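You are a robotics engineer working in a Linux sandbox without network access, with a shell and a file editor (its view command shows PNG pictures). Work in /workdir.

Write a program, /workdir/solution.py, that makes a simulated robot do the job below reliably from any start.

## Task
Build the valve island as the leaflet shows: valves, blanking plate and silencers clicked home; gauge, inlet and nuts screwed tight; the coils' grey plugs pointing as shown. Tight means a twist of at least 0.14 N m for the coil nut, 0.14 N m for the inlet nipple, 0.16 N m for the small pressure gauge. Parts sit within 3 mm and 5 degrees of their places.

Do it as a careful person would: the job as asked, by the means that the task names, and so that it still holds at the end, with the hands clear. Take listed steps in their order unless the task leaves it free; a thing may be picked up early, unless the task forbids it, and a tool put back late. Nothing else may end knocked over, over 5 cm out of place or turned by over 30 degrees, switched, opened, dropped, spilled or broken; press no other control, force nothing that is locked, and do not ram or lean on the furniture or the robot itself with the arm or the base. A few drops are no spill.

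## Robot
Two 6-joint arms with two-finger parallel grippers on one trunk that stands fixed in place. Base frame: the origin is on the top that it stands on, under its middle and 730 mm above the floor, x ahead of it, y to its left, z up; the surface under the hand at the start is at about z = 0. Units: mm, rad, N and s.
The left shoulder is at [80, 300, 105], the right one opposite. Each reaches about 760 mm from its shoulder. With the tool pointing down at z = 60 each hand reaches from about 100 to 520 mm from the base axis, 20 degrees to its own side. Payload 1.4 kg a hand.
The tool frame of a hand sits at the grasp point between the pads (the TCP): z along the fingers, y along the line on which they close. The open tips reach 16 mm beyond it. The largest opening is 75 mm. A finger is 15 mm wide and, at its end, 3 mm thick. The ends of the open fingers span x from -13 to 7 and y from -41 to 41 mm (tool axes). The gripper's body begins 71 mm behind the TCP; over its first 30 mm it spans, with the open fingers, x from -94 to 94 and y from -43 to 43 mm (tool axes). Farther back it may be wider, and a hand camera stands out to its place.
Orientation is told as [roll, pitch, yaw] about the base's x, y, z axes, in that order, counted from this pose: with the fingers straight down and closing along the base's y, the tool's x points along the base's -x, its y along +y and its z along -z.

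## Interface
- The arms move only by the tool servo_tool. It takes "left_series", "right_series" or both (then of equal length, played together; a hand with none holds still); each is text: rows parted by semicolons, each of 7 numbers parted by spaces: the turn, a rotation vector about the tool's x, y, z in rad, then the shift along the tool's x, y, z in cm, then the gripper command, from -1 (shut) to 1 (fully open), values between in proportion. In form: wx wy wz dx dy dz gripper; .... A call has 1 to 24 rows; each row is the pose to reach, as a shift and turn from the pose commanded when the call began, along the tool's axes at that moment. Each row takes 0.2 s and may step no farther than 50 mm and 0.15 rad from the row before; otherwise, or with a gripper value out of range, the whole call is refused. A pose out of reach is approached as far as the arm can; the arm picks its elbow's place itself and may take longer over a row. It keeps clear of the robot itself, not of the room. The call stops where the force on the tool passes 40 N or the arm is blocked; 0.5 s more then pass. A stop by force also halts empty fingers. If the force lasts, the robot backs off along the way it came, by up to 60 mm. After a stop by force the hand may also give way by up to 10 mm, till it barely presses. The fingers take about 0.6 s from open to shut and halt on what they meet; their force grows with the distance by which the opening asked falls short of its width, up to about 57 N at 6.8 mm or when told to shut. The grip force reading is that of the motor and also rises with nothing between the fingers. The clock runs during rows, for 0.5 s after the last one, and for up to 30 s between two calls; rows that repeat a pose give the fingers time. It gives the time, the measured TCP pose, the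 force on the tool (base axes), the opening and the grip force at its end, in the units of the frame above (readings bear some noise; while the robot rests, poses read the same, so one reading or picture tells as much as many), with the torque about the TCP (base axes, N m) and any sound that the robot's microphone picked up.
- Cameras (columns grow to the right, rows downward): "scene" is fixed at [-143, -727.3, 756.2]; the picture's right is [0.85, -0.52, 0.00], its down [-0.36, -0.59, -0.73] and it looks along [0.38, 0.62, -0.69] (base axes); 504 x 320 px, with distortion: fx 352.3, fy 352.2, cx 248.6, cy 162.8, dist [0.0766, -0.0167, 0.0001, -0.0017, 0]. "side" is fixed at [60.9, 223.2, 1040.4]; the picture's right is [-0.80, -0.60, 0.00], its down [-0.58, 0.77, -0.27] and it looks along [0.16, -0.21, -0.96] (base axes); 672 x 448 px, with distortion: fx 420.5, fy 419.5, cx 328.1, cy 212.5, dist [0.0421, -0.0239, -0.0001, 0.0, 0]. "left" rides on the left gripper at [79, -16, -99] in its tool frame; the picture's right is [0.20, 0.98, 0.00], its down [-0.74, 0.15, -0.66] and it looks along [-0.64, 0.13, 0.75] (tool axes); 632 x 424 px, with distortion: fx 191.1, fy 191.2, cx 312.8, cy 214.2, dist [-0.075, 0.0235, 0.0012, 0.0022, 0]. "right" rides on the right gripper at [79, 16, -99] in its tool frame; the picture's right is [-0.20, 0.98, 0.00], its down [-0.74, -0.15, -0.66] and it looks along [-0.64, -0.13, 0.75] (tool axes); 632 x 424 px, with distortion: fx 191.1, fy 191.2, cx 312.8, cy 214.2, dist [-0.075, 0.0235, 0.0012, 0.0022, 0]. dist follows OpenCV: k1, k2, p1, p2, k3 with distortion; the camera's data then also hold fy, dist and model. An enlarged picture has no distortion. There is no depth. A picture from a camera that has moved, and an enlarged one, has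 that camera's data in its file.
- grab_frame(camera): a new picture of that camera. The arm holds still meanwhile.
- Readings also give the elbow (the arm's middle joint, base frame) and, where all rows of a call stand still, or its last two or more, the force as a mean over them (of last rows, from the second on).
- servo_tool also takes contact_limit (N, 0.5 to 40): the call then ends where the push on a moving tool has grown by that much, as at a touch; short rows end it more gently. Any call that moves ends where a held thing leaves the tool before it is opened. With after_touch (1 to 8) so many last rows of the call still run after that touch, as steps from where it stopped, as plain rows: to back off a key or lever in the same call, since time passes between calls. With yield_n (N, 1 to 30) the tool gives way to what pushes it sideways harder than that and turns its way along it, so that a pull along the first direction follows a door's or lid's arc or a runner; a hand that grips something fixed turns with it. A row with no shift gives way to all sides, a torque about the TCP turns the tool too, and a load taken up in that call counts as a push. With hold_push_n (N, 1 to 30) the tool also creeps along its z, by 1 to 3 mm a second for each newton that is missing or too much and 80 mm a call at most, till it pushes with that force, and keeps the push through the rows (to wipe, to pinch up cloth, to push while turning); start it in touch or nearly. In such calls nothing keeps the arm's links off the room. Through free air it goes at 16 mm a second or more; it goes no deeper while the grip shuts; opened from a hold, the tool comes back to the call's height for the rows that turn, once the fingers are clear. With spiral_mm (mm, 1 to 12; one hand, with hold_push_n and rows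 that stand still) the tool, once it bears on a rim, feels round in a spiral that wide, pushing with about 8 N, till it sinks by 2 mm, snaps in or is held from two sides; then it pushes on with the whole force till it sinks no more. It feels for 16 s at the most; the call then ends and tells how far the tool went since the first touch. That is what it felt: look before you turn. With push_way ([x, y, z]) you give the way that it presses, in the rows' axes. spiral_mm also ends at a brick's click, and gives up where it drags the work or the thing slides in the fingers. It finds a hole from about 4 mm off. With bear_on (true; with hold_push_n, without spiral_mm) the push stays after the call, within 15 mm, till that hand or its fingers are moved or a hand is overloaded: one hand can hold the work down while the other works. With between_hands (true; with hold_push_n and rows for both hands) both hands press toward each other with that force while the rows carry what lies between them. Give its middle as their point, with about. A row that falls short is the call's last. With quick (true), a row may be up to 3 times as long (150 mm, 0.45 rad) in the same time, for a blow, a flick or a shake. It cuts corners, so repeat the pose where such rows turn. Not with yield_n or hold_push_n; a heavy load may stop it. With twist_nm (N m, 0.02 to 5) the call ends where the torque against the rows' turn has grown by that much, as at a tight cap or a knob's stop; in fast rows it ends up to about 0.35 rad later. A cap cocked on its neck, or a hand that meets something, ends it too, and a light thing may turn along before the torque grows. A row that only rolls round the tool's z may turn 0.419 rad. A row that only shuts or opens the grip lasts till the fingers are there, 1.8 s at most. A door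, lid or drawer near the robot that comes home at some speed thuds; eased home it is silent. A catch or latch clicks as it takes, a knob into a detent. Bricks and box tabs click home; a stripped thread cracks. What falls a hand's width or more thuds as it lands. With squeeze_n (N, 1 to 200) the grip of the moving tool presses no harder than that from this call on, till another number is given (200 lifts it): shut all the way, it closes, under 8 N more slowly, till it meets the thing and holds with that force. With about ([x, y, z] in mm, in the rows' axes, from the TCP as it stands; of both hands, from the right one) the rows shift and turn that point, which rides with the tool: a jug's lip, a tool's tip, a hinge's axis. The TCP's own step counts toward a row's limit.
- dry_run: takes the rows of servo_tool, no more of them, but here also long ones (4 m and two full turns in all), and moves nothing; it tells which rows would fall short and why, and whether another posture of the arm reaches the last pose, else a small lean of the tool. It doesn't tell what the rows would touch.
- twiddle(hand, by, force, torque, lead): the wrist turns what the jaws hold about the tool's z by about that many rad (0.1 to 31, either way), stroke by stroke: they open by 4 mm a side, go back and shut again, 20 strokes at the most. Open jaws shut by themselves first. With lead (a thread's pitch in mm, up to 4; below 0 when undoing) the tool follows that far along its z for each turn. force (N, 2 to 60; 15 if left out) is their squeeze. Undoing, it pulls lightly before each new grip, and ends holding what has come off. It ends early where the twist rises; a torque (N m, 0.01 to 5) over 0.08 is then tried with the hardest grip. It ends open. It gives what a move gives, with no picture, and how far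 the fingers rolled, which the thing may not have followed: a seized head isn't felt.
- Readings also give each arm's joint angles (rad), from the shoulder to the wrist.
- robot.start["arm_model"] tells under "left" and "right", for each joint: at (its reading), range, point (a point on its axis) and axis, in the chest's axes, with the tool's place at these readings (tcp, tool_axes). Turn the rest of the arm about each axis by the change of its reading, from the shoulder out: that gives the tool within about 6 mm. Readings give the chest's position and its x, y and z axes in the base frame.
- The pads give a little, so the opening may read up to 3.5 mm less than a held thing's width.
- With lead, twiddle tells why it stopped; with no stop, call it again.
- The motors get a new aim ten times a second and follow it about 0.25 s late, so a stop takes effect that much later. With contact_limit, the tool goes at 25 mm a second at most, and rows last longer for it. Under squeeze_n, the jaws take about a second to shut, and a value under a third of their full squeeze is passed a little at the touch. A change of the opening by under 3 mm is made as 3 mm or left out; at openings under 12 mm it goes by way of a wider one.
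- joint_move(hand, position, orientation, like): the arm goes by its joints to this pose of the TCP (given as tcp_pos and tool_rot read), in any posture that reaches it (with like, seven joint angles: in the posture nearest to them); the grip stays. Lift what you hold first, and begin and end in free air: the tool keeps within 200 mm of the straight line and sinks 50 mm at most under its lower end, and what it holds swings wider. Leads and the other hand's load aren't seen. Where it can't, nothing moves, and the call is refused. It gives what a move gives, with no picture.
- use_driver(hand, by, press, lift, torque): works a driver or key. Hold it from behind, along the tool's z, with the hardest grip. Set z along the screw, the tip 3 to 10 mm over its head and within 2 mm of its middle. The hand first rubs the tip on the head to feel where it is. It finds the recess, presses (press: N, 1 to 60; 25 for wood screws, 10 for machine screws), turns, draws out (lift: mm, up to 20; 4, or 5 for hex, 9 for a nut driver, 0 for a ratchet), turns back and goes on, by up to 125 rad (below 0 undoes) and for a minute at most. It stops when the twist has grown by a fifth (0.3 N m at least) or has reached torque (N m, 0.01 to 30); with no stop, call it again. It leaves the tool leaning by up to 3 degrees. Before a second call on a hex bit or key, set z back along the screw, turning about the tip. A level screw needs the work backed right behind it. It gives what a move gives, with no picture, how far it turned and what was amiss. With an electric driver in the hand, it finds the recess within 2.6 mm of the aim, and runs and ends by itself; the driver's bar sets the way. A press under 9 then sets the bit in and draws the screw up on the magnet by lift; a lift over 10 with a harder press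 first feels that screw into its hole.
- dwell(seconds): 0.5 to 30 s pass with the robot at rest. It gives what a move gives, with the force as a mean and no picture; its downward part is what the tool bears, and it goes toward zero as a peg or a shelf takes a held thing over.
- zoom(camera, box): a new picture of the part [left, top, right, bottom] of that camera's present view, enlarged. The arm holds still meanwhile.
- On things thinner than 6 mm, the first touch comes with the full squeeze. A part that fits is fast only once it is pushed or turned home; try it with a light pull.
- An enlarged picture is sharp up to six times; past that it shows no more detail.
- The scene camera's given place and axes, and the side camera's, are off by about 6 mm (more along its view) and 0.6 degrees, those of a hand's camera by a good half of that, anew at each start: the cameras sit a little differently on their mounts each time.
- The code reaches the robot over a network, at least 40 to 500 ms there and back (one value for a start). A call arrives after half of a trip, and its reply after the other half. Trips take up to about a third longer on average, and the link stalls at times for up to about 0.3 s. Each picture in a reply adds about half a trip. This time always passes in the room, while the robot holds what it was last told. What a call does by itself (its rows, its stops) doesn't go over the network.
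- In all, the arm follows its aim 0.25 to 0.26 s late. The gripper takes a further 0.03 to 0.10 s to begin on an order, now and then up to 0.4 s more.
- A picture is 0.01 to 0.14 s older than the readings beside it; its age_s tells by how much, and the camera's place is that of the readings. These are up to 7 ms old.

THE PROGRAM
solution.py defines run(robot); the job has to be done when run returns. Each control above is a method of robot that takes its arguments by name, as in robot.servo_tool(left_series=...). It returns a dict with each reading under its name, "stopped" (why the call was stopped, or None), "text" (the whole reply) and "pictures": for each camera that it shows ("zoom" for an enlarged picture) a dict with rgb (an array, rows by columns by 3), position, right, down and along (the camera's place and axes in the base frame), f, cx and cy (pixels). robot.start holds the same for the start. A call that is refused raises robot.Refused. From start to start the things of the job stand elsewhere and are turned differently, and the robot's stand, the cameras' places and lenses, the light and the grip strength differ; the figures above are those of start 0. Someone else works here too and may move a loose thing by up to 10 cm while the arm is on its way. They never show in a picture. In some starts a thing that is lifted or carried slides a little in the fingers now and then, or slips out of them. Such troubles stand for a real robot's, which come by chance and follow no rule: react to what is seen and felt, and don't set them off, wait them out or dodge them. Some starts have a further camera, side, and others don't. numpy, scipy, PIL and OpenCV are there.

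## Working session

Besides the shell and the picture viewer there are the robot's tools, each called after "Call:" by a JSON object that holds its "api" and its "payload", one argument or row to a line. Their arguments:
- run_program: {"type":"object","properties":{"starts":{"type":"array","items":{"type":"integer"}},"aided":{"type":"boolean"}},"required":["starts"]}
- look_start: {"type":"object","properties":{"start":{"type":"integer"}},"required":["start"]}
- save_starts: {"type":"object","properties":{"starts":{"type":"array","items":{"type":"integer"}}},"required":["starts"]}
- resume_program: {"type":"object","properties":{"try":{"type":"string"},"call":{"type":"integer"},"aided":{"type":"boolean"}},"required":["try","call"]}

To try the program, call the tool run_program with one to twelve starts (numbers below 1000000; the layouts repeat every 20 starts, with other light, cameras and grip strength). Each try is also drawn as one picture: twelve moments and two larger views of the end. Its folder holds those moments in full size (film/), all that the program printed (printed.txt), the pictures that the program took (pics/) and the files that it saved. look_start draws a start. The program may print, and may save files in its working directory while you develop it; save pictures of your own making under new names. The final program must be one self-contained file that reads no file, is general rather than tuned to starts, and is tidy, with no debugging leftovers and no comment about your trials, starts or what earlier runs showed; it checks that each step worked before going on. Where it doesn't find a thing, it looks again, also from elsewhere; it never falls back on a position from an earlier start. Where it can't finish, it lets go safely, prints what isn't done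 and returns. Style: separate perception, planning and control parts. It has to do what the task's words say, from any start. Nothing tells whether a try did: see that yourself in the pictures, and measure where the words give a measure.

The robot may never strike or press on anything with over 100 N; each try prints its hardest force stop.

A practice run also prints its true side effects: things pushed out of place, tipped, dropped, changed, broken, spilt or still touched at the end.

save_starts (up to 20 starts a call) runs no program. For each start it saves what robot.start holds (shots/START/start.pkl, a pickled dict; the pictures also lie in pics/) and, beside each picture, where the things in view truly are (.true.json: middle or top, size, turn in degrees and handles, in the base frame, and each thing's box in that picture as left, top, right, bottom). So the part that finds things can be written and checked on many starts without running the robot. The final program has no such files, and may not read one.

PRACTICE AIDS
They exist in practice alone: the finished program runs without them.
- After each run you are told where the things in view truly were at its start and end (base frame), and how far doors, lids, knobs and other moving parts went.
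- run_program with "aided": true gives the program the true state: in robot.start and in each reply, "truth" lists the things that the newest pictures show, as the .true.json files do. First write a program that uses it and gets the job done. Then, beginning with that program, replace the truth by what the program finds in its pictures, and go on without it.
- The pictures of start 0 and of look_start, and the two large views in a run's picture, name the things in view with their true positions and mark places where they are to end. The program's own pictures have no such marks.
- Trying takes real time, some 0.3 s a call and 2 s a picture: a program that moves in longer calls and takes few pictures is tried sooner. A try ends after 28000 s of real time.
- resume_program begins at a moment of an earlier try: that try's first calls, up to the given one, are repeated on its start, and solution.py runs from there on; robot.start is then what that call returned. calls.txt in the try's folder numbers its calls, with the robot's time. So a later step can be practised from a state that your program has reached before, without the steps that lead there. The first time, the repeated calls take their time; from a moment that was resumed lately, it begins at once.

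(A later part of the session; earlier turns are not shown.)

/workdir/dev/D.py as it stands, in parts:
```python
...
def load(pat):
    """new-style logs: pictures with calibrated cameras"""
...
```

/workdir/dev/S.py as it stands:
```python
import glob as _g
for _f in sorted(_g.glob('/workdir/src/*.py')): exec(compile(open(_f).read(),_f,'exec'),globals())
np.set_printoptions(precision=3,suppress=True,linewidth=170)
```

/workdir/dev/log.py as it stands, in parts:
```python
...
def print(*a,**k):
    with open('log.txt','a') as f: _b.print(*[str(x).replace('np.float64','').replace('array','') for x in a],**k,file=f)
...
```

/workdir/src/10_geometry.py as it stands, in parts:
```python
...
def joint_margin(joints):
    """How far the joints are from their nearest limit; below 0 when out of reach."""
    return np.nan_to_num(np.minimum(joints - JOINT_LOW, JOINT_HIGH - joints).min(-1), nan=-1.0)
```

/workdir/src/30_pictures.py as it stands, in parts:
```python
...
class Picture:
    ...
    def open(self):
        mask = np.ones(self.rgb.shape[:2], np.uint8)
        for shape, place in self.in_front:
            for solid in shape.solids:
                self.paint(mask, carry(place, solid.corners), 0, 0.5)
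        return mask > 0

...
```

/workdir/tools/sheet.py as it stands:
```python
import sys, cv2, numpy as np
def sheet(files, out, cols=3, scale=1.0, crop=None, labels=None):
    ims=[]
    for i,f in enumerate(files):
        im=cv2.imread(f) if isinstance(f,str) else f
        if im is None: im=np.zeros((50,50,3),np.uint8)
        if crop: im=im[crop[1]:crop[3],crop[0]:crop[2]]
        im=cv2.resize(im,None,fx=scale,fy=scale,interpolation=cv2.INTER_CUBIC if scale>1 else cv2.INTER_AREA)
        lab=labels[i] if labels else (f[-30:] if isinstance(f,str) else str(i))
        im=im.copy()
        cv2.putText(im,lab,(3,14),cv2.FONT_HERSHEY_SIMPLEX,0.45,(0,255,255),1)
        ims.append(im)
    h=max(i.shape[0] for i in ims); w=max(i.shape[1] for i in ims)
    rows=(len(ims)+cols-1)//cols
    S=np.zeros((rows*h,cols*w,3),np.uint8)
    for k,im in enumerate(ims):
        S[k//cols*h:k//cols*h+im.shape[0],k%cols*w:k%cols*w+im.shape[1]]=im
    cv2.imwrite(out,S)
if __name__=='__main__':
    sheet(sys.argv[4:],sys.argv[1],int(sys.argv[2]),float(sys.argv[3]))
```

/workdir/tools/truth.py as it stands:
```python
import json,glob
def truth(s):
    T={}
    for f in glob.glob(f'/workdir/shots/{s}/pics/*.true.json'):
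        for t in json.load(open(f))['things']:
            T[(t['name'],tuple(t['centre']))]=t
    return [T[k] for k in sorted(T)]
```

```bash
cd /workdir && cat src/45_scene.py src/35_calibration.py; cat dev/log.py dev/x.py dev/res.sh; cat /tmp/t.py
```

```text
# ======================================================================================
# Perception: what is known of the scene
# ======================================================================================

def prior_in(frame, shift_spread, turn_spread):
    """Spreads told in another frame (its pose in the thing's), as information on the thing's pose."""
    back = frame[:3, :3].T
    rates = np.block([[back, back @ np.cross(np.eye(3), frame[:3, 3]).T], [np.zeros((3, 3)), back]])
    return rates.T @ information(shift_spread, turn_spread) @ rates


def levelled_part(kind, place):
    """The pose with the nearest way of resting taken exactly, if it is close to one."""
    ups = carry(turn(Z, circle_steps(min(kind.shape.folds, 360))), [*kind.ups, -Z]).reshape(-1, 3) @ place[:3, :3].T
    up, centre = ups[ups[:, 2].argmax()], pose(position=carry(place, kind.shape.centre))
    return centre @ aligning(up, Z) @ inverse(centre) @ place if up[2] > np.cos(0.08) else place


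def squared(kind, place):
    """Turns a round part about its own axis so that its x points as far up as it can."""
    lies = kind.shape.folds > 24 and np.hypot(*place[2, :2]) > 0.1
    return place @ turn(Z, np.arctan2(place[2, 1], place[2, 0]) * lies)


@lru_cache(2)
def island_with(seats):
    return joined([(MANIFOLD, np.eye(4)), *[(seat.kind.shape, seat.centred) for seat in seats]])


def fit_held(part, tool, picture, others):
    """Fits a part between the fingers, where it can only slide or pivot along the pads."""
    prior = prior_in(inverse(part.place) @ tool, [3, 0.5, 3], [0.015, 0.08, 0.015])
    picture.expect(others)

    def fit(start):
        found = fit_edges(part.shape, start, [picture], (2, 1.2, 0.6, 0.35, 0.25), prior, expected=part.place)
        return judge(part.shape, found, [picture])

    pivots = tool @ shift(0, 0, 8) @ turn(Y, 0.09 * np.arange(-3, 4)) @ shift(0, 0, -8) @ inverse(tool)
    best = max(map(fit, pivots @ part.place), key=lambda fit: fit.score)
    if best.share < 0.65:
        steps = RANDOM.normal(size=(300, 6)) * [4, 0.3, 4, 0.01, 0.2, 0.01]
        starts = tool @ as_pose(steps) @ inverse(tool) @ part.place
        starts, _ = climb(part.shape, starts, [picture], [(10, 2, 0.5), (4, 30, 0.5)], np.repeat([1.5, 0.03], 3))
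        best = max(best, *map(fit, starts), key=lambda fit: fit.score)
    return best


class Scene:
    def __init__(self, arms):
        self.feet = [Thing(FOOT_PLATE, shift(*arm.base)) for arm in arms]
        self.barriers = [Thing(POLE, np.eye(4))]
        self.boards, self.leaflet, self.table, self.manifold = [], None, None, None
        self.parts, self.clutter = [], np.zeros((0, 3))
        self.unexplored = [Thing(block(100, 800, -800, 800, 80), np.eye(4))]

    @property
    def furniture(self):
        return [*self.feet, *self.boards, *[thing for thing in [self.leaflet] if thing]]

    def having(self, state):
        return [part for part in self.parts if part.state == state]

    def loose(self, kind):
        return [part for part in self.having("loose") if part.kind is kind]

    def occupant(self, seat):
        return next((part for part in self.having("fitted") if part.seat is seat), None)

    def empty_seats(self):
        return [seat for seat in SEATS if not self.occupant(seat)]

    @property
    def island(self):
        """The manifold's shape with all that is fitted to it."""
        return island_with(tuple(part.seat for part in self.having("fitted")))

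    def things(self, without=()):
        """All that stands on the table."""
        things = [*self.furniture, self.manifold, *self.having("loose"), *self.having("fitted")]
        return [thing for thing in things if thing and thing not in without]

    def around(self, point, reach, without=()):
        return [thing for thing in self.things(without)
                if norm(thing.centre - point) < thing.shape.radius + reach]

    def obstacles(self, without=()):
        walls = [Thing(wall, self.table.place) for wall in WALLS]
        return [*self.things(without), *self.barriers, *walls, *self.unexplored]

    def missing(self):
        return NEEDED - Counter(part.kind for part in self.parts)

    def move_manifold(self, place):
        for part in self.having("fitted"):
            part.place = place @ inverse(self.manifold.place) @ part.place
        self.manifold.place = place

    def fit_island(self, picture):
        """Fits the manifold, with all that is on it, near its known pose."""
        others = [*self.having("held"), *[part for part in self.having("loose") if norm(part.centre - self.manifold.centre) < 200]]
        prior = information([10, 10, 4], [0.01, 0.01, 0.04])
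        fits = [fit_edges(self.island, self.manifold.place, [picture], widths, prior, others)
                for widths in ((1.5, 0.8, 0.5, 0.3), (5, 3, 1.5, 0.8, 0.5, 0.3))]
        if max(fit.share for fit in fits) < 0.5:
            fits += [fit_edges(self.island, moved(self.manifold.place, 6 * way), [picture],
                               (4, 2, 1, 0.5, 0.3), prior, others) for way in (X, Y, Z, -X, -Y, -Z)]
        return max(fits, key=lambda fit: fit.share)

    def fit_seated(self, part, picture):
        """Fits a part on the axis of its seat, anywhere between its first touch and home."""
        near, home = self.around(part.centre, 80, [part]), self.manifold.place @ part.seat.centred
        picture.expect(near)
        yaws = {NIPPLE_KIND: [np.pi / 6], COIL_KIND: circle_steps(24)[1:]}.get(part.kind, [])
        starts = [home @ shift(0, 0, height) for height in np.arange(0, part.seat.travel + 1, 3.5)]
        starts += [home @ turn(Z, yaw) for yaw in yaws]
        prior = information([0.3, 0.3, 4], [0.005, 0.005, 0.2])
        fits = [fit_edges(part.shape, start, [picture], (2, 1.2, 0.7, 0.4), prior, near) for start in starts]
        return max((judge(part.shape, fit, [picture]) for fit in fits), key=lambda fit: fit.score)

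    def ground(self):
        """What loose parts may lie on."""
        return Relief([*self.furniture, self.manifold, *self.having("fitted")])

    def lay(self, part, place):
        """Notes that a part lies loose at about this pose."""
        place = squared(part.kind, levelled_part(part.kind, place))
        gap = support_gap(part.kind.body, place, self.ground())
        part.place, part.state, part.seat = moved(place, -gap * (-8 < gap < 3.5) * Z), "loose", None

    def refit(self, part, pictures, margin=1.0):
        """Fits a part that rests near its known pose."""
        near = self.around(part.centre, 80, [part])
        for picture in pictures:
            picture.expect(near)
        starts = [fit_edges(part.shape, moved(part.place, 3 * way), pictures, (2.5, 1.3),
                            information(4, 0.015), near).place for way in (0 * X, X, -X, Y, -Y)]
        starts = np.array([part.place, *starts])
        fit = fit_part(part.kind, starts[part.shape.unlike(starts, 0.7, 6)], pictures, near, (1.5, 0.8, 0.4), margin)
        if fit.share < 0.8:
            spread = np.repeat([3.0, 0.1], 3)
            starts, _ = climb(part.shape, part.place[None], pictures, [(6, 200, 1), (3, 40, 0.5)], spread)
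            other = fit_part(part.kind, starts, pictures, near, (2.5, 1.5, 0.8, 0.4), margin)
            fit = max(fit, other, key=lambda fit: fit.score)
        return fit

    def update(self, pictures):
        """Checks the loose parts that these pictures show, and searches them for missing ones."""
        for part in self.having("loose"):
            near = self.around(part.centre, 60, [part])
            views = best_views(pictures, part.centre, 0.7 * part.shape.radius, 3, near)
            if len(views) >= 2:
                fit = self.refit(part, views)
                part.place = fit.place
                if not certain(fit):
                    self.parts.remove(part)
        known = self.things()
        for picture in pictures:
            picture.expect(known)
        ground = self.ground()
        far, middle, _ = self.table.place[:3, 3]
        colours = ColourMap(pictures, ground, (60, middle - TABLE_WIDTH / 2), (far, middle + TABLE_WIDTH / 2))
        self.parts += find_parts(self.missing(), pictures, colours, ground, known)
        for part in self.having("loose"):
            self.lay(part, part.place)
        if self.unexplored:
            cells = colours.clutter()
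            self.clutter = cells[Relief(self.things()).height(cells, 5) <= cells[:, 2] + 1]
# ======================================================================================
# Perception: calibration of the arms and their cameras
# ======================================================================================

def find_mount(pictures, given_mount):
    """Where the camera sits on the hand, from pictures of the fingers: (picture, gap), ..."""
    prior, tool = information(4.0, 0.006), inverse(given_mount)
    views = [(finger_outline(gap), Picture(picture.data, np.eye(4), picture.gains))
             for picture, gap in pictures]
    starts = [tool @ shift(x, y, z) for x, z in ((0, 0), (3, 3), (-3, -3), (4, -4), (-4, 4))
              for y in (-4, 0, 4)]
    fit = max((fit_edges(views[0][0], start, [views[0][1]], (3, 1.5, 0.7, 0.3), prior, expected=tool)
               for start in starts), key=lambda fit: fit.share)
    for shape, picture in views[1:]:
        fit = fit_edges(shape, fit.place, [picture], (1, 0.5, 0.3), fit.information)
    return inverse(fit.place) if fit.share > 0.35 else given_mount


@dataclass
class Sighting:
    arm: object
    joints: np.ndarray
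    thing: object
    seen: np.ndarray                  # the thing's pose in the camera's frame
    weight: np.ndarray                # turns an error of that pose into standard deviations


class Calibration:
    """Finds the arms' errors that let all sightings of things on the table agree.

    For each arm: the joints' zeros, the camera's mount, and the tool's offset at the start."""

    PLAY = np.array([3, 1.5, 1.5, 2, 3, 3]) * 1e-3
    SPREAD = np.r_[0.015, 0.012, 0.02, 0.05, 0.03, 0.03, 0.5, 0.5, 1.5, [0.003] * 3, 3, 1.5, 3]

    def __init__(self, arms):
        self.arms, self.sightings = arms, []
        self.mounts = np.array([arm.mount for arm in arms])
        self.values = np.zeros((len(arms), len(self.SPREAD)))

    def add(self, picture, thing, fit):
        arm = picture.arm
        seen = inverse(picture.camera) @ fit.place
        wobble = between(arm.tool_at(picture.joints) @ arm.mount @ seen,
                         arm.tool_at(picture.joints + np.diag(self.PLAY)) @ arm.mount @ seen)
        spread = (4 * np.linalg.inv(fit.information) + wobble.T @ wobble
                  + np.linalg.inv(information(0.3, 0.001)))
        weight = np.linalg.inv(np.linalg.cholesky(spread))
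        self.sightings.append(Sighting(arm, picture.joints, thing, seen, weight))

    def unpack(self, values):
        own, places = values[:self.values.size].reshape(self.values.shape), values[self.values.size:]
        feet = np.array([arm.base + offset - arm.start_rates @ zeros
                         for arm, zeros, offset in zip(self.arms, own[:, :6], own[:, 12:])])
        return own[:, :6], self.mounts @ as_pose(own[:, 6:12]), feet, on_table(*places.reshape(-1, 3).T)

    def solve(self):
        """Updates the arms and the things; returns how well each sighting fits, from 0 to 1."""
        things = list(dict.fromkeys(sighting.thing for sighting in self.sightings))
        arm_of = np.array([self.arms.index(sighting.arm) for sighting in self.sightings])
        thing_of = np.array([things.index(sighting.thing) for sighting in self.sightings])
        joints, seen, weights = (np.array([getattr(sighting, name) for sighting in self.sightings])
                                 for name in ("joints", "seen", "weight"))
        firmness = np.r_[np.tile(self.SPREAD ** -2, len(self.arms)), np.full(3 * len(things), 1e-12)]

        def errors(values):
            zeros, mounts, feet, places = self.unpack(values)
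            found = forward(feet[arm_of], joints + zeros[arm_of]) @ mounts[arm_of] @ seen
            return (weights @ between(found, places[thing_of])[..., None])[..., 0]

        values = np.concatenate([*self.values,
                                 *[[*thing.place[:2, 3], yaw_of(thing.place)] for thing in things]])
        for scale in (1e3, 100, 30, 15, 15, 15):
            now = errors(values)
            trust = 1 / (1 + (now ** 2).sum(1) / scale)
            rates = np.array([(errors(values + 1e-5 * change) - now).ravel() / 1e-5
                              for change in np.eye(len(values))])
            trusted = rates * np.repeat(trust, 6)
            values = values - np.linalg.solve(trusted @ rates.T + np.diag(firmness),
                                              trusted @ now.ravel() + firmness * values)
        self.values = values[:self.values.size].reshape(self.values.shape)
        *own, places = self.unpack(values)
        for arm, zeros, mount, foot in zip(self.arms, *own):
            arm.errors, arm.mount, arm.foot = zeros, mount, foot
        for thing, place in zip(things, places):
            thing.place = place
        return trust
import pickle, time, os, sys
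sys.path.insert(0,'/workdir/tools')
import builtins as _b
T0=time.time(); NCALL=[0]; LOG=[]
def print(*a,**k):
    with open('log.txt','a') as f: _b.print(*[str(x).replace('np.float64','').replace('array','') for x in a],**k,file=f)
np.set_printoptions(precision=2,suppress=True,linewidth=190)
class Counted:
    def __init__(s,r): s._r=r; s.start=r.start; s.Refused=r.Refused
    def __getattr__(s,n):
        def f(**k):
            NCALL[0]+=1; return getattr(s._r,n)(**k)
        return f
_shoot=Arm.shoot
def shoot(self,*a,**k):
    P=_shoot(self,*a,**k); P.n=NCALL[0]
    d=dict(P.data); d['rgb']=cv2.imencode('.jpg',P.rgb[...,::-1],[1,95])[1]
    LOG.append(dict(n=P.n,by=sys._getframe(1).f_code.co_name,hand=self.hand,pic=d,joints=P.joints,gap=self.gap,camera=P.camera,gains=self.gains,mount=self.mount)); return P
Arm.shoot=shoot
def dump(name='pics.pkl'): pickle.dump(LOG,open(name,'wb'))
def kname(t): return t.kind.name if t.kind else {id(MANIFOLD):'MANIFOLD',id(VALVE_BOARD):'VALVE_BOARD',id(FITTINGS_BOARD):'FITTINGS_BOARD',id(LEAFLET):'LEAFLET',id(TABLE_TOP):'TABLE_TOP'}[id(t.shape)]
def save_state(cell,name):
    sc=cell.scene; th=lambda t:t and (kname(t),t.place,t.state,SEATS.index(t.seat) if t.seat else None)
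    pickle.dump(dict(n=NCALL[0],arms=[{k:v for k,v in vars(a).items() if k not in('robot',)} for a in cell.arms],boards=[th(b) for b in sc.boards],leaflet=th(sc.leaflet),table=th(sc.table),manifold=th(sc.manifold),parts=[th(p) for p in sc.parts],clutter=sc.clutter),open(name+'.st','wb'))
    open('states.txt','a').write('state %s call %d\n'%(name,NCALL[0]))
def load_state(robot,f):
    D=pickle.load(open(f,'rb')); C_=globals().get('_Cell',Cell); cell=C_.__new__(C_); cell.arms=[]; NCALL[0]=D['n']
    for d in D['arms']: a=Arm.__new__(Arm); vars(a).update(d); a.robot=robot; cell.arms.append(a)
    sc=cell.scene=Scene(cell.arms); K={k.name:k for k in NEEDED}
    th=lambda t:t and (Thing(K[t[0]].shape,t[1],K[t[0]],t[2],None if t[3] is None else SEATS[t[3]]) if t[0] in K else Thing(globals()[t[0]],t[1]))
    sc.boards=[th(b) for b in D['boards']]; sc.leaflet,sc.table,sc.manifold=th(D['leaflet']),th(D['table']),th(D['manifold']); sc.parts=[th(p) for p in D['parts']]; sc.clutter=D['clutter']; sc.unexplored=[]
    return cell
def start_no(): return int(os.getcwd().split('start')[-1].split('_')[0])
def mid(p): return carry(p.place,(p.shape.corners.min(0)+p.shape.corners.max(0))/2)
def check_found(sc):
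    from truth import truth
    used=set(); E=[]
    for t in truth(start_no()%20):
        if max(t['size'])>100: continue
        c=[p for p in sc.parts if p.kind.name.split()[-1] in t['name'].split()[-1] and norm(mid(p)-t['centre'])<14]
        if not c: print('   MISS',t['name'],t['centre'],t['tilt']); continue
        p=c[0]; used.add(id(p)); dt=np.degrees(tilt_of(p.place))-t['tilt']; E.append(mid(p)-t['centre'])
        if p.kind is NUT_KIND: dt=min(abs(dt),abs(180-np.degrees(tilt_of(p.place))-t['tilt']))
        if abs(dt)>8: print('   TILT',t['name'],t['centre'],t['tilt'],round(dt))
    for p in sc.parts:
        if id(p) not in used: print('   FALSE',p.kind.name,mid(p))
    print('   found',len(sc.parts),'err',np.mean(E,0),np.abs(E-np.mean(E,0)).max(0))
def show(tag,P,things):
    im=np.ascontiguousarray(P.rgb[...,::-1])
    for n,(sh,place) in enumerate(things):
        C=inverse(P.camera)@place; Q=carry(C,sh.points[sh.visible_edges(inverse(C)[:3,3])]); Q=Q[Q[:,2]>10]
        for u,v in P.pixels(Q):
            if abs(u)<5000 and abs(v)<5000: cv2.circle(im,(int(round(u*16)),int(round(v*16))),12,((255,0,255),(0,255,255),(255,255,0))[min(n,2)],-1,cv2.LINE_AA,4)
    os.makedirs('s',exist_ok=True); cv2.imwrite('s/%04d_%s.jpg'%(P.n,tag),im)
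def said(r):
    import re
    return ' | '.join(l for l in r['text'].split('\n') if not re.match(r'(time_s|left_|right_|chest)',l))[:300]

import re
TW=[]
def flush():
    if TW: print('   ',' '.join(TW)); TW.clear()
def heard(arm):
    t=' | '.join(l for l in arm.reply['text'].split('\n') if not re.match(r'(time_s|left_|right_|chest|stops so far|(left|right) joints allow)',l)); return t[:120]
def wrap(cls,name,after,before=None):
    f=cls[name] if isinstance(cls,dict) else getattr(cls,name)
    def g(*a,**k):
        b=before and before(*a); r=f(*a,**k); after(r,b,*a); return r
    if isinstance(cls,dict): cls[name]=g
    else: setattr(cls,name,g)
G_=globals()
def _play(r,b,arm,rows):
    h=heard(arm)
    if h.strip(): TW.append('<%d %s>'%(NCALL[0],h))
wrap(Arm,'play',_play)
def _refit(f,b,sc,part,pictures,*a):
    if len(pictures)==1: show('refit',pictures[0],[(part.shape,f.place)]); TW.append('refit %.2f %.2f d%.1f'%(f.share,f.colour,part.shape.apart(part.place,f.place)))
wrap(Scene,'refit',_refit)
def _seated(f,b,sc,part,P):
    show('seated',P,[(part.shape,f.place)]); s=between(sc.manifold.place@part.seat.centred,f.place); TW.append('seated %.2f %.2f z%.1f yaw%.1f'%(f.share,f.colour,s[2],np.degrees(s[5])))
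wrap(Scene,'fit_seated',_seated)
def _fi(f,b,sc,P):
    show('sight',P,[*sc.having('held'),(sc.island,f.place)])
    if f.share<.6: TW.append('ISLAND %.2f'%f.share)
wrap(Scene,'fit_island',_fi)
def _held(f,b,part,tool,P,*a):
    d=norm(carry(f.place,part.shape.centre)-part.centre); a=np.degrees(norm(between(part.place,f.place)[3:]))
    if f.share<.55 or d>4 or a>4: TW.append('HELD %.2f d%.1f a%.0f'%(f.share,d,a)); show('held',P,[(part.shape,f.place)])
wrap(G_,'fit_held',_held)
wrap(Fitter,'sight',lambda r,b,F:TW.append('(%.1f %.1f %.1f)'%tuple(r)))
wrap(Fitter,'push',lambda r,b,F,f:TW.append('p%d'%f))
wrap(Fitter,'twist',lambda r,b,F,t,a,*p:TW.append(('%.1f:'%a if a>.16 else '')+'%d'%(100*F.arm.moment[2])))
wrap(Fitter,'feel_round',lambda r,b,F:TW.append('FEEL'))
wrap(Fitter,'run_down',lambda r,b,F:TW.append('|'))
wrap(Arm,'set_opening',lambda r,b,a,o:o==0 and sys._getframe(2).f_code.co_name=='close_on' and TW.append('gap%.1f'%a.gap))
def _perf(J,m):
    flush(); print('[%d t%d]'%(NCALL[0],time.time()-T0),m.part.kind.name,m.arm.hand[0],'SEAT' if m.seat else 'stage %s'%m.rest[:3,3].round(),'c%.0f w%.0f'%(m.cost,m.width),np.degrees([np.pi-tilt_of(m.part.place@m.grasp),np.pi-tilt_of(m.goal@m.grasp)]).round(),m.part.centre.round()); return m.seat
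def _perfd(r,b,J,m):
    flush(); dump()
    save_state(J.cell,'s%d'%SEATS.index(m.seat) if m.seat and r else 'm%d'%NCALL[0])
wrap(Job,'perform',_perfd,_perf)
wrap(Job,'check_over',lambda r,b,J,p,*a:(print('check',p.kind.name,' '.join(TW)[:150]),TW.clear()))
wrap(Handler,'recover',lambda *a:0,lambda *a:flush())
wrap(Cell,'search',lambda r,b,c,*a:print('  searched [%d]'%NCALL[0],a and np.round(a[0]),'missing',[k.name for k in c.scene.missing()]))
def _sl(r,b,H,s):
    flush(); m=H.scene.manifold.place; print('slid',s.arm.hand[0],s.path[0][:2,3].round(),round(np.degrees(yaw_of(s.path[0]))),'->',s.path[-1][:2,3].round(),round(np.degrees(yaw_of(s.path[-1]))),'got',m[:2,3].round(),round(np.degrees(yaw_of(m))))
wrap(Handler,'slide_manifold',_sl)
wrap(Job,'berth_manifold',lambda r,b,J:save_state(J.cell,'b%d'%NCALL[0]))
wrap(Cell,'explore',lambda r,b,c:(check_found(c.scene),save_state(c,'a')))
_go=Cell.go
def go(self,arm,joints,relief,load=None):
    try: return _go(self,arm,joints,relief,load)
    except Setback as e:
        flush(); print('  GO FAILED',e,arm.hand,arm.aim,joints,'by',sys._getframe(1).f_code.co_name); save_state(self,'go%d'%NCALL[0]); pickle.dump((arm.hand,joints,load),open('go%d.pkl'%NCALL[0],'wb')); raise
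Cell.go=go
_run=run
def run(robot):
    try: _run(Counted(robot))
    except Exception as e:
        import traceback; flush(); print(traceback.format_exc()[-900:])
    finally: flush(); dump(); print('END',NCALL[0],'t',round(time.time()-T0),'cpu',round(time.process_time()),'mb',__import__('resource').getrusage(0).ru_maxrss>>10)
# usage: res.sh 022_start30 s2 [more pairs]  -> builds the resume program and tells the call numbers
cd /workdir; : > dev/state.txt
while [ $# -gt 1 ]; do s=${1##*start}; echo "${s%%_*} /workdir/runs/$1/$2.st" >> dev/state.txt; echo $1 $(grep -h "state $2 " runs/$1/*.txt | tail -1); shift 2; done
echo "NSEATS=${N:-14}" > dev/n.py; python build.py dev/log.py dev/x.py dev/n.py dev/e8.py
import sys; sys.path[:0]=['dev']
from D import *
np.set_printoptions(precision=1,suppress=True,linewidth=200)
def grav(q):
    fr=link_frames(np.zeros(3),q); org=np.array([np.zeros(3)]+[f[:3,3] for f in fr[:-1]]); ax=np.array([f[:3,:3]@a for f,(a,_) in zip(fr,LINKS)])
    cols=[]
    for k,pts in ((1,[[0,0,0]]),(2,[[0,0,0],[60,0,0]]),(3,[[0,0,0]]),(5,[[-44,0,-100],[56,0,-100],[-44,100,-100],[-44,0,0]])):
        for p in carry(fr[k],pts): cols.append((ax*np.cross(p-org,-Z)).sum(1)*(np.arange(6)<=k)/STIFFNESS)
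    return np.array(cols).T
for s in (69,67,62):
  PL=pickle.load(open(f'runs/032_start{s}/plays.pkl','rb'))
  for h in ('left','right'):
    A=[];r=[];Jn=[]
    for hand,(aim0,q0),rows,q,err,f,m in PL:
        if hand!=h: continue
        R=np.vstack([aim0,rows]); 
        if len(R)<4: continue
        mv=R[-1]-R[max(len(R)-7,0)]; late=R[-1]-R[max(len(R)-5,0)]; ok=(abs(mv)>.04)&(mv*late>0)
        F=np.c_[np.diag(np.sign(mv)),-grav(q+err),np.eye(6)]
        A+=list(F[ok]); r+=list((rows[-1]-q)[ok]); Jn+=list(np.flatnonzero(ok))
    A,r,Jn=np.array(A),np.array(r),np.array(Jn); print(s,h,len(r))
    rms=lambda e:np.array([np.sqrt(np.mean(e[Jn==j]**2)) for j in range(6)])*1e3
    print('  now  ',rms(r-A[:,:6]@FRICTION))
    for name,c in (('fric',list(range(6))),('const',[*range(6),*range(14,20)]),('grav',list(range(14))),('all',list(range(20)))):
        x=np.linalg.solve(A[:,c].T@A[:,c]+np.eye(len(c))*1e-7,A[:,c].T@r); print('  %-5s'%name,rms(r-A[:,c]@x),x[:6]*1e3,x[6:14] if name=='grav' else x[6:12]*1e3 if name=='const' else '')
```

```bash
cd /workdir && cat > /tmp/t2.py <<'E'
import sys; sys.path[:0]=['dev']
from D import *
np.set_printoptions(precision=1,suppress=True,linewidth=200)
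F2=np.array([3.5,7.5,6.5,8.5,6.3,5.5])*1e-3
for s in (69,67,62):
  PL=pickle.load(open(f'runs/032_start{s}/plays.pkl','rb'))
  for h in ('left','right'):
    E={g:[] for g in (0,.15,.3,.5,.8)}; B={g:np.zeros(6) for g in E}; Q=[];S=[];R_=[]
    for hand,(aim0,q0),rows,q,err,f,m in PL:
        if hand!=h: continue
        R=np.vstack([aim0,rows]); 
        if len(R)<4: continue
        mv=R[-1]-R[max(len(R)-7,0)]; late=R[-1]-R[max(len(R)-5,0)]; ok=(abs(mv)>.03)&(mv*late>0)&(joint_margin(rows[-1])>.02)
        r=rows[-1]-q-F2*np.sign(mv); Q.append(q);S.append(np.where(ok,np.sign(mv),np.nan));R_.append(np.where(ok,rows[-1]-q,np.nan))
        for g in E:
            E[g].append(np.where(ok,r-B[g],np.nan)); B[g]=B[g]+g*np.where(ok,r-B[g],0)
    print(s,h,np.isfinite(E[0]).sum(0))
    for g in E: print('  ',g,np.sqrt(np.nanmean(np.array(E[g])**2,0))*1e3)
    Q,S,R_=map(np.array,(Q,S,R_))
    out=[]
    for j in range(6):
        k=np.isfinite(S[:,j]); A=np.c_[S[k,j],np.ones(k.sum()),Q[k,j]]; x=np.linalg.lstsq(A,R_[k,j],rcond=None)[0]; out.append('%s %.1f'%(x*1e3,1e3*np.std(R_[k,j]-A@x)))
    print('   ',' | '.join(out))
E
python /tmp/t2.py; cat dev/e9.py | head -40
```

```text
69 left [45 38 51 48 38 44]
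   0 [3.1 3.4 3.5 4.1 3.2 4.1]
   0.15 [2.6 3.5 3.5 4.3 3.3 4. ]
   0.3 [2.7 3.6 3.7 4.5 3.5 4. ]
   0.5 [2.8 3.7 3.9 5.  3.7 4.1]
   0.8 [3.1 4.1 4.4 5.7 4.2 4.5]
    [2.5 1.8 0.5] 2.5 | [ 8.6 -0.  -6.1] 3.0 | [ 7.8  1.9 -1.8] 3.2 | [ 5.5 -5.3  4.4] 3.3 | [ 4.7 -0.3  6.6] 2.7 | [3.7 1.  1.7] 3.5
69 right [43 36 46 43 27 41]
   0 [2.8 3.4 5.  6.2 2.8 2.8]
   0.15 [2.9 3.3 3.8 5.5 3.  2.8]
   0.3 [3.  3.4 3.9 5.7 3.1 2.9]
   0.5 [3.1 3.6 4.2 6.2 3.2 3.1]
   0.8 [3.3 4.1 4.8 7.2 3.4 3.5]
    [ 2.6 -0.8 -0.3] 2.5 | [ 8.3  1.  -3.4] 3.1 | [ 6.7 -2.6 -0.7] 3.4 | [ 3.9 -1.7  3. ] 3.1 | [ 5.7 -0.1  2.7] 2.7 | [ 5.4 -1.   0.4] 2.6
67 left [37 41 48 40 30 37]
   0 [2.9 3.6 4.8 6.2 2.9 3.7]
   0.15 [3.  3.8 4.9 6.2 3.1 3.8]
   0.3 [3.2 4.  5.  6.6 3.2 4. ]
   0.5 [3.4 4.3 5.2 7.2 3.5 4.3]
   0.8 [3.8 4.9 5.7 8.3 4.  4.9]
    [4.1 0.1 1.6] 2.6 | [5.7 0.3 2.4] 3.3 | [ 7.2  6.8 -3.4] 4.6 | [  3.6 -14.3   9.2] 4.4 | [ 5.3 -0.   3.1] 2.8 | [ 5.3 -0.1  0.4] 3.6
67 right [42 34 46 42 34 39]
   0 [3.8 4.2 4.1 5.2 3.7 4.5]
   0.15 [3.9 4.1 4.  5.4 3.9 4.7]
   0.3 [4.1 4.2 4.2 5.6 4.1 4.9]
   0.5 [4.4 4.5 4.6 6.1 4.3 5.2]
   0.8 [5.  5.1 5.2 7.  4.6 5.9]
    [ 3.4  0.1 -2.1] 3.5 | [ 6.8  1.9 -1.2] 3.7 | [ 6.5 -7.   3.1] 3.7 | [  3.9 -11.8   8.9] 3.7 | [4.1 0.5 5.3] 3.3 | [5.2 0.3 1. ] 4.4
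62 left [42 39 51 45 34 44]
   0 [3.5 4.1 4.4 4.4 2.5 4.3]
   0.15 [3.6 4.2 4.5 4.4 2.6 4.4]
   0.3 [3.8 4.3 4.8 4.6 2.7 4.6]
   0.5 [4.2 4.5 5.1 4.9 2.9 4.8]
   0.8 [4.8 5.1 5.8 5.5 3.3 5.2]
    [ 4.5 -0.7 -0.9] 3.4 | [ 8.1  0.2 -4.5] 3.9 | [ 8.6  6.9 -4.1] 4.0 | [ 6.8  3.7 -3. ] 3.8 | [ 4.6 -0.3  4.3] 2.1 | [3.3 1.1 0.7] 3.8
62 right [38 40 50 40 29 34]
   0 [2.8 4.  5.3 5.1 2.9 4.1]
   0.15 [2.9 3.8 4.6 5.  2.5 4.1]
   0.3 [3.1 3.9 4.7 5.3 2.6 4.4]
   0.5 [3.4 4.1 4.8 5.7 2.7 4.8]
   0.8 [3.8 4.7 5.1 6.6 2.9 5.4]
    [ 4.1  1.3 -2.6] 2.5 | [6.7 1.3 1.3] 3.8 | [ 6.8 -0.9 -1.1] 4.5 | [ 5.6 -5.8  5.5] 4.1 | [7.2 1.7 1.8] 2.0 | [2.8 2.  0.7] 3.1
PL=[]
wrap(Arm,'play',lambda r,b,a,rows:PL.append((a.hand,b,np.array(rows),a.joints.copy(),a.errors.copy(),a.force,a.moment)),lambda a,rows:(a.aim.copy(),a.joints.copy()))
def _build(J):
    cell=J.cell; calibration,wide=cell.find_room()
    for arm in cell.arms:
        R=cell.relief(arm); n=0
        while n<45:
            t=on_table(*arm.foot[:2],RANDOM.uniform(-1.5,.7)*arm.side)@shift(RANDOM.uniform(180,430),0,RANDOM.uniform(130,200))@turn(Z,RANDOM.uniform(-2,2))@turn(Y,RANDOM.uniform(-.8,.8)*(n%3>0))@TOOL_DOWN
            q=arm.joints_for(t)
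            if joint_margin(q)>.1 and np.minimum(*room_for(arm,q[None],75,R))[0]>15:
                with suppress(Setback): cell.go(arm,q,R); n+=1; arm.glide(moved(t,-25*Z)) if n%3==0 else 0
    pickle.dump(PL,open('plays.pkl','wb'))
Job.build=_build
```

```bash
cd /workdir && cat > /tmp/t3.py <<'E'
import sys; sys.path[:0]=['dev']
from D import *
np.set_printoptions(precision=3,suppress=True,linewidth=200)
for s in (69,67):
  PL=pickle.load(open(f'runs/032_start{s}/plays.pkl','rb'))
  for hand,(aim0,q0),rows,q,err,f,m in PL:
      if rows[-1][3]>1.4 and len(rows)>3: print(s,hand[0],rows[-1],((rows[-1]-q)*1e3).round(),round(rows[-1][3]-rows[max(len(rows)-6,0)][3],2))
E
python /tmp/t3.py; ls runs/031* ; tail -30 runs/031_start69*/log.txt | cut -c1-260; python - <<'E'
import pickle
D=pickle.load(open('/workdir/shots/0/start.pkl','rb'))
print(D['arm_model']['right'])
E
```

```text
69 l [ 0.2  -0.3   1.6   1.45  0.    0.  ] [ 3. -8.  9.  5. -4. -1.] 0.04
69 r [-0.2  -0.3   1.6   1.45  0.    0.  ] [-8. -5.  3. -7.  0.  0.] 0.02
69 l [-0.2  -0.3   1.6   1.45  0.    0.  ] [-3. -2.  2. -0. -2.  5.] 0.0
69 l [-0.95  -0.011  1.536  1.617 -0.    -0.   ] [-3.  7. -9. 89. -4.  3.] 0.05
69 l [-0.7   -0.154  1.536  1.409 -0.    -0.   ] [  5. -11.  -5.  -9.   2.  -1.] -0.07
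69 l [ 0.    -0.089  1.465  1.565 -0.     0.   ] [  1.   4. -10.  36.   2.  -2.] 0.06
69 l [ 0.2  -0.3   1.6   1.45  0.    0.  ] [ 3. -4.  2. -2.  1. -2.] -0.07
69 r [ 0.2  -0.3   1.6   1.45  0.    0.  ] [ -5.  -0.  -4.   0.  -4. -10.] 0.0
69 r [ 0.95  -0.011  1.536  1.617  0.     0.   ] [ -2.   9. -12.  99.  -0.  -4.] 0.05
69 r [ 0.7   -0.154  1.536  1.409  0.     0.   ] [-3. -7. -7. -1. -4. -2.] -0.07
69 r [ 0.    -0.089  1.465  1.565 -0.     0.   ] [ -3.   8. -12.  46.  -2.   4.] 0.06
69 r [-0.2  -0.3   1.6   1.45  0.    0.  ] [-0. -4.  5. -5.  1.  3.] -0.07
69 l [ 0.215 -0.058  1.728  1.421  0.009 -1.691] [  3.   5.   6.  -1.   4. -10.] -0.0
69 l [ 0.177 -0.229  1.885  1.433  0.009  0.845] [ -4. -10.   7.   7.  -7.  -6.] 0.1
69 l [-0.526  0.081  1.689  1.402 -0.362 -1.779] [ -4.  12. -13.   3. -10.  -9.] -0.0
69 l [-1.307  0.056  1.6    1.434  0.009 -0.385] [ 2.  9. -7.  4. -1. -1.] 0.23
69 l [ 0.383 -0.12   1.764  1.425  0.055  1.169] [  6.   6. -11.   3.   7.  12.] 0.01
69 l [-0.819 -0.296  1.959  1.427  0.009  1.803] [ 1. -8.  6.  6.  2.  7.] 0.02
69 l [-0.607  0.289  1.391  1.41   0.009 -0.255] [-0. 10. -6.  3.  7.  6.] 0.11
69 l [-0.847  0.177  1.478  1.434  0.009 -1.768] [-2.  3. -6.  7.  3. -9.] 0.02
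69 l [-0.843  0.102  1.582  1.405 -0.001  1.726] [  4. -16.  -2.   4.   7.   5.] 0.1
69 l [ 0.2  -0.3   1.6   1.45  0.    0.  ] [  9.   3. -10.   9.  -3.  -1.] 0.14
69 r [ 0.71   0.283  1.363  1.425 -0.044 -0.326] [ 3.  5. -8.  4.  4. -4.] 0.02
69 r [ 0.262  0.235  1.418  1.419 -0.044  1.604] [ -0. -11.   6.   7.  -1.   5.] 0.09
69 r [-0.395  0.367  1.104  1.411 -0.008  0.171] [-4.  8. -6.  2.  1.  2.] 0.08
69 r [ 0.69   0.275  1.37   1.427 -0.044 -0.367] [  1. -11.   5.   4.  -3.  -9.] 0.02
69 r [-0.314 -0.201  1.853  1.42  -0.044  1.338] [-0. -5. -9.  4. -4.  3.] 0.02
69 r [ 0.667 -0.156  1.817  1.411 -0.044  0.986] [-3. -5. -8.  7. -4.  1.] 0.02
69 r [ 0.966  0.016  1.63   1.426 -0.044  1.192] [ -6.   9. -13.   9.  -8.   1.] 0.11
69 r [-0.242  0.113  1.41   1.429 -0.484 -1.306] [ -4.  14. -18.   9.  -7.  -0.] 0.02
69 r [ 0.201 -0.162  1.831  1.403 -0.044 -1.045] [-4. 11.  4.  6. -4. -4.] 0.06
67 l [ 0.2  -0.3   1.6   1.45  0.    0.  ] [ 3. -6. -1. 12.  4.  6.] 0.03
67 r [-0.2  -0.3   1.6   1.45  0.    0.  ] [-2. -6.  2.  8.  2. -1.] 0.01
67 l [-0.2  -0.3   1.6   1.45  0.    0.  ] [-0. -1. -3.  5.  0. -4.] 0.0
67 l [-0.95  -0.011  1.536  1.617 -0.    -0.   ] [ -5.   8. -13.  83.   2.  -6.] 0.05
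67 l [-0.7   -0.154  1.536  1.409 -0.    -0.   ] [  4.  -9.  -4. -11.  -1.   2.] -0.07
67 l [ 0.    -0.089  1.465  1.565 -0.     0.   ] [  8.   6. -13.  36.   5.   8.] 0.06
67 l [ 0.2  -0.3   1.6   1.45  0.    0.  ] [ 4. -9. 10. -6.  4.  5.] -0.07
67 r [ 0.2  -0.3   1.6   1.45  0.    0.  ] [ 6. -1. -2.  8.  2.  4.] 0.0
67 r [ 0.95  -0.011  1.536  1.617  0.     0.   ] [  4.  15. -16.  91.   2.   3.] 0.05
67 r [ 0.7   -0.154  1.536  1.409  0.     0.   ] [-1. -4. -2. -4.  0.  1.] -0.07
67 r [ 0.    -0.089  1.465  1.565 -0.     0.   ] [ -5.  18. -21.  38.  -2.   0.] 0.06
67 r [-0.2  -0.3   1.6   1.45  0.    0.  ] [-9. -5.  5. -7. -5. -3.] -0.07
67 l [ 0.591  0.123  1.681  1.404 -0.011 -0.379] [  4.   9.   8. -10.  -1.  -4.] -0.01
67 l [-0.894  0.039  1.747  1.423 -0.011  0.31 ] [-5.  4. -3. -0.  3.  3.] 0.02
67 l [ 0.557  0.047  1.761  1.4   -0.011 -0.497] [ 3.  6. -6.  0.  3. -0.] 0.04
67 l [-0.288  0.086  1.487  1.4    0.33   0.935] [ -1.   8. -12.  -1.   4.   7.] -0.0
67 l [-1.222 -0.     1.794  1.415 -0.011  1.78 ] [-0. 12.  3. -1. -0.  6.] 0.0
67 l [-0.787  0.099  1.696  1.414 -0.011 -0.417] [-2.  6.  9. -2. -1. -4.] 0.07
67 l [-0.362 -0.101  1.885  1.424 -0.011 -0.232] [  2. -10.  10.   0.  -5.   3.] 0.04
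67 l [ 0.558 -0.042  1.608  1.417  0.147  0.585] [ 9.  1. -4.  1. 10. 13.] 0.01
67 l [-0.69   0.249  1.527  1.433 -0.011 -1.104] [ 3.  5. -3. -2. -4. -7.] 0.04
67 l [-1.054  0.336  1.381  1.401 -0.149 -1.004] [-6. -8. -4.  1. -8.  0.] 0.0
67 l [-0.441  0.112  1.665  1.432 -0.011  1.105] [ 5.  5.  8. -4.  4.  4.] 0.01
67 l [ 0.335  0.18   1.43   1.407 -0.124 -0.539] [  6.   7. -10.  -2.  -3.  -3.] -0.0
67 l [ 0.336  0.168  1.622  1.419 -0.011 -1.474] [ -4.  -4. -10.   5.  -4.   6.] 0.08
67 l [-0.639 -0.138  1.929  1.418 -0.011 -0.219] [-7.  4. -5.  1.  3. -2.] 0.06
67 l [-0.854  0.185  1.6    1.424 -0.011  1.794] [-3.  3. -3. -1.  4.  5.] 0.04
67 l [ 0.307  0.332  1.403  1.419 -0.196 -1.297] [  2.  10. -10.  -0.  -5.  -7.] -0.0
67 l [ 0.2  -0.3   1.6   1.45  0.    0.  ] [-11.  -4.   2.  13.  -9. -15.] 0.06
67 r [-0.571  0.226  1.424  1.403 -0.098 -0.767] [-7.  5. -5.  2.  0. -0.] 0.03
67 r [-0.05  -0.005  1.928  1.418  0.5   -1.13 ] [ -5.   8. -13.   9.   7.  -3.] 0.07
67 r [-0.796 -0.001  1.75   1.406 -0.606 -1.614] [ 3. -4.  1.  1. -4.  0.] 0.06
67 r [ 0.155 -0.29   2.088  1.402  0.413 -1.362] [  1.   8. -14.  11.   4.  -0.] 0.08
67 r [ 0.272 -0.156  1.864  1.411 -0.03   1.478] [  5.   0. -10.   5.   3.   7.] 0.16
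67 r [-0.212  0.138  1.551  1.43  -0.03  -1.478] [ 6.  4. -1. -1.  7.  0.] 0.09
67 r [ 1.062  0.018  1.77   1.413 -0.43  -1.759] [-3. -9. 10. -1.  3. -4.] 0.03
calls.txt
film
film.png
log.txt
pics
pics.pkl
printed.txt
s
solution.py
[611 t374] blanking plate r SEAT c3 w57 [0. 0.] [ 327. -356.   17.]
glide [ 328.19 -356.49   59.9 ] [ 333.71 -356.88   60.73] [ 1.9 -0.1 -0.9] 67.6
glide [ 328.19 -356.49   34.18] [ 334.62 -357.63   38.68] [ 1.  -1.3  6.9] 67.6
closed 0.0 [ 331.9  -356.58   38.42] [ 0.1 -1.   5.6] [ 326.07 -357.12   29.34]
Not done: enough. Still to be fitted: blanking plate, green valve, coil, coil, coil, coil nut, coil nut, coil nut.
glide [ 334.3  -355.73   68.91] [ 338.84 -355.84   68.38] [ 0.9 -0.1 -0.3] 10.0
    refit 0.98 0.88 d1.4
END 625 t 383 cpu 2 mb 243
{'at': [0.00873, 0.45501, 0.0, 1.2596, 1.44548, 1.56504, 0.00681], 'range': [[-2.58309, 3.01942], [-1.53589, 2.05949], [0.0, 0.0], [0.03491, 3.05433], [-1.53589, 1.53589], [0.03491, 3.10669], [-2.05949, 2.05949]], 'point': [[60.0, -300.0, -40.9], [80.0, -299.8, 0.0], [80.0, -299.8, 0.0], [196.0, -298.8, 237.2], [447.1, -296.6, 261.4], [485.2, -296.3, 186.7], [445.0, -296.4, 152.2]], 'axis': [[0.0, 0.0, 1.0], [-0.0087, 1.0, 0.0], [0.0, 0.0, 0.0], [-0.0087, 1.0, 0.0], [-0.0087, 1.0, 0.0], [-0.9998, -0.0087, 0.0186], [-0.0187, 0.0056, -0.9998]], 'slides': [False, False, False, False, False, False, False], 'tcp': [398.6, -295.8, 22.0], 'tool_axes': [[-0.9998, -0.0019, 0.0186], [-0.0018, 1.0, 0.0056], [-0.0187, 0.0056, -0.9998]]}
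```

```bash
cd /workdir && grep -n -i "joint_move" runs/030_start*/calls.txt | cut -c1-220 | head -40; grep -c . runs/030_start69/calls.txt; grep -i -n "refus" runs/030_start*/calls.txt | cut -c1-200 | head; cut -c1-330 runs/030_start69/log.txt | head -60
```

```text
runs/030_start66/calls.txt:390:390 796.2 s joint_move
runs/030_start66/calls.txt:396:396 807.6 s joint_move
runs/030_start66/calls.txt:409:409 832.4 s joint_move
runs/030_start66/calls.txt:735:735 1465.1 s joint_move
runs/030_start66/calls.txt:736:736 1466.0 s joint_move
runs/030_start66/calls.txt:819:819 1651.3 s joint_move
runs/030_start66/calls.txt:832:832 1681.7 s joint_move
runs/030_start66/calls.txt:839:839 1696.1 s joint_move
runs/030_start66/calls.txt:846:846 1708.3 s joint_move
runs/030_start66/calls.txt:853:853 1720.8 s joint_move
runs/030_start66/calls.txt:866:866 1748.5 s joint_move
runs/030_start66/calls.txt:873:873 1761.2 s joint_move
runs/030_start66/calls.txt:880:880 1774.2 s joint_move
runs/030_start66/calls.txt:887:887 1786.7 s joint_move
runs/030_start66/calls.txt:894:894 1799.3 s joint_move
runs/030_start66/calls.txt:901:901 1812.5 s joint_move
runs/030_start66/calls.txt:1104:1104 2242.1 s joint_move
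runs/030_start66/calls.txt:1111:1111 2254.9 s joint_move
runs/030_start67/calls.txt:925:925 1875.2 s joint_move
runs/030_start69/calls.txt:283:283 543.1 s joint_move
runs/030_start70/calls.txt:13:13 16.9 s joint_move
runs/030_start71/calls.txt:379:379 807.7 s joint_move
runs/030_start71/calls.txt:380:380 808.6 s joint_move
runs/030_start71/calls.txt:660:660 1385.2 s joint_move
runs/030_start71/calls.txt:661:661 1386.1 s joint_move
runs/030_start71/calls.txt:744:744 1578.7 s joint_move
runs/030_start71/calls.txt:859:859 1833.2 s joint_move
runs/030_start71/calls.txt:866:866 1846.5 s joint_move
runs/030_start71/calls.txt:873:873 1860.0 s joint_move
runs/030_start71/calls.txt:974:974 2080.4 s joint_move
937
   found 14 err [ 0.15  0.32 -0.49] [1.91 1.45 0.84]
slid l [304.  50.] 1 -> [245.  -5.] -26 got [257. -12.] -23
[152 t215] gauge r SEAT c2 w40 [47.  0.] [ 381. -343.   28.]
    refit 0.95 0.80 d0.9 gap38.4 (-1.9 -2.0 17.8) (0.5 -0.4 4.1) 1.5:6 1.9:5 1.9:6 1.9:10 1.9:2 1.9:7 1.9:6 1.9:5 1.9:4 1.9:4 1.9:8 1.9:10 1.9:3 1.9:19 | 31 37 60 seated 0.96 0.45 z0.3 yaw0.7
[257 t312] inlet nipple r stage [210.  92.  10.] c17 w11 [15. 15.] [ 374. -209.   19.]
    refit 0.80 0.95 d1.0 gap10.5 HELD 0.78 d5.6 a1
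[274 t329] inlet nipple l stage [ 400. -140.   -0.] c10 w11 [45. 45.] [210. 110.  10.]
inlet nipple: the inlet nipple is not where it was
    refit 0.84 0.66 d5.8 gap9.8
  searched [368] [[ 403. -140.   39.]] missing []
[368 t397] inlet nipple l stage [ 400. -140.   -0.] c11 w11 [45. 45.] [206. 114.  10.]
    refit 0.83 0.61 d2.3 gap9.8
[387 t414] inlet nipple r SEAT c3 w11 [0. 0.] [ 400. -140.   17.]
    refit 0.86 0.87 d4.0 gap10.5 (0.1 3.1 22.3) (-0.1 0.2 5.2) 2.6:3 2.6:8 2.6:4 2.6:2 2.6:2 2.6:3 2.6:-1 2.6:1 2.6:2 2.6:14 | 43 seated 0.86 0.84 z0.2 yaw1.1
[466 t512] silencer l SEAT c4 w15 [45. 45.] [ 409. -191.   16.]
    refit 0.82 0.77 d7.9 gap13.3 (-1.6 3.5 23.6) (0.2 0.9 4.1) p8 (0.1 0.6 3.6) <482 heard: snap> p15 seated 0.81 0.09 z3.3 yaw0.3
[486 t534] silencer r stage [ 223. -110.    8.] c12 w49 [15.  0.] [ 507. -285.    7.]
    refit 0.95 0.96 d2.3 gap48.9
[504 t546] silencer r SEAT c4 w15 [45. 45.] [ 190. -110.    7.]
    refit 0.86 0.92 d4.3 gap13.5 (4.5 -2.6 25.9) (0.1 -0.4 4.1) p8 (0.0 -0.3 4.0) p15 (0.1 -0.3 3.7) <521 heard: snap> p21 seated 0.81 -0.06 z3.7 yaw0.9
[525 t574] blue valve l stage [280. 120.  -0.] c10 w58 [52. 30.] [286. 233.  21.]
    refit 0.78 0.90 d1.7 gap57.8
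[544 t591] blue valve l SEAT c2 w58 [0. 0.] [280. 120.  17.]
    refit 0.79 0.99 d2.4 gap57.8 (2.8 0.3 21.3) (-0.1 0.1 5.9) p8 (-0.1 0.1 5.8) p15 (0.1 0.1 3.7) <562 heard: snap> p21 seated 0.85 0.93 z0.0 yaw0.1
[566 t623] red valve l stage [310.  90.  -0.] c10 w58 [23. 53.] [266. 404.  21.]
    refit 0.75 0.95 d2.0 gap57.6
[583 t640] red valve r SEAT c2 w58 [0. 0.] [310.  90.  17.]
    refit 0.82 0.96 d5.5 gap57.6 HELD 0.81 d3.6 a6 (-1.4 -4.0 21.3) (3.4 -1.6 8.6) (-0.1 0.3 6.3) p8 (-0.1 0.2 5.9) p15 (-0.1 0.2 4.4) <607 heard: snap> p21 seated 0.85 0.66 z0.2 yaw0.4
[611 t673] blanking plate r SEAT c3 w57 [0. 0.] [ 327. -356.   17.]
blanking plate: the blanking plate is not where it was
    refit 0.98 0.86 d1.6
  searched [631] [[ 328. -357.   17.]] missing []
[631 t687] blanking plate r SEAT c3 w57 [0. 0.] [ 325. -354.   17.]
blanking plate: the blanking plate is not where it was
    refit 0.98 0.92 d1.9
  searched [651] [[ 326. -356.   17.]] missing []
[651 t703] blanking plate r SEAT c3 w57 [8. 8.] [ 329. -354.   17.]
blanking plate: the blanking plate is not where it was
    refit 0.99 0.93 d1.6
  searched [671] [[ 330. -353.   17.]] missing []
[671 t719] blanking plate r SEAT c3 w57 [0. 0.] [ 326. -355.   17.]
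blanking plate: the blanking plate is not where it was
    refit 0.98 0.92 d2.0
  searched [691] [[ 328. -356.   17.]] missing []
[691 t737] blanking plate r SEAT c3 w57 [8. 8.] [ 328. -354.   17.]
blanking plate: the blanking plate is not where it was
    refit 0.98 0.95 d1.7
  searched [711] [[ 329. -355.   17.]] missing []
[711 t754] blanking plate r SEAT c3 w57 [8. 8.] [ 328. -355.   17.]
blanking plate: the blanking plate is not where it was
    refit 0.99 0.93 d2.1
  searched [731] [[ 330. -356.   17.]] missing []
[731 t772] blanking plate r SEAT c3 w57 [0. 0.] [ 328. -356.   17.]
blanking plate: the blanking plate is not where it was
    refit 0.98 0.87 d1.8
  searched [751] [[ 329. -355.   17.]] missing []
[751 t787] blanking plate r SEAT c3 w57 [0. 0.] [ 328. -355.   17.]
blanking plate: the blanking plate is not where it was
    refit 0.98 0.91 d1.8
  searched [771] [[ 329. -354.   17.]] missing []
```

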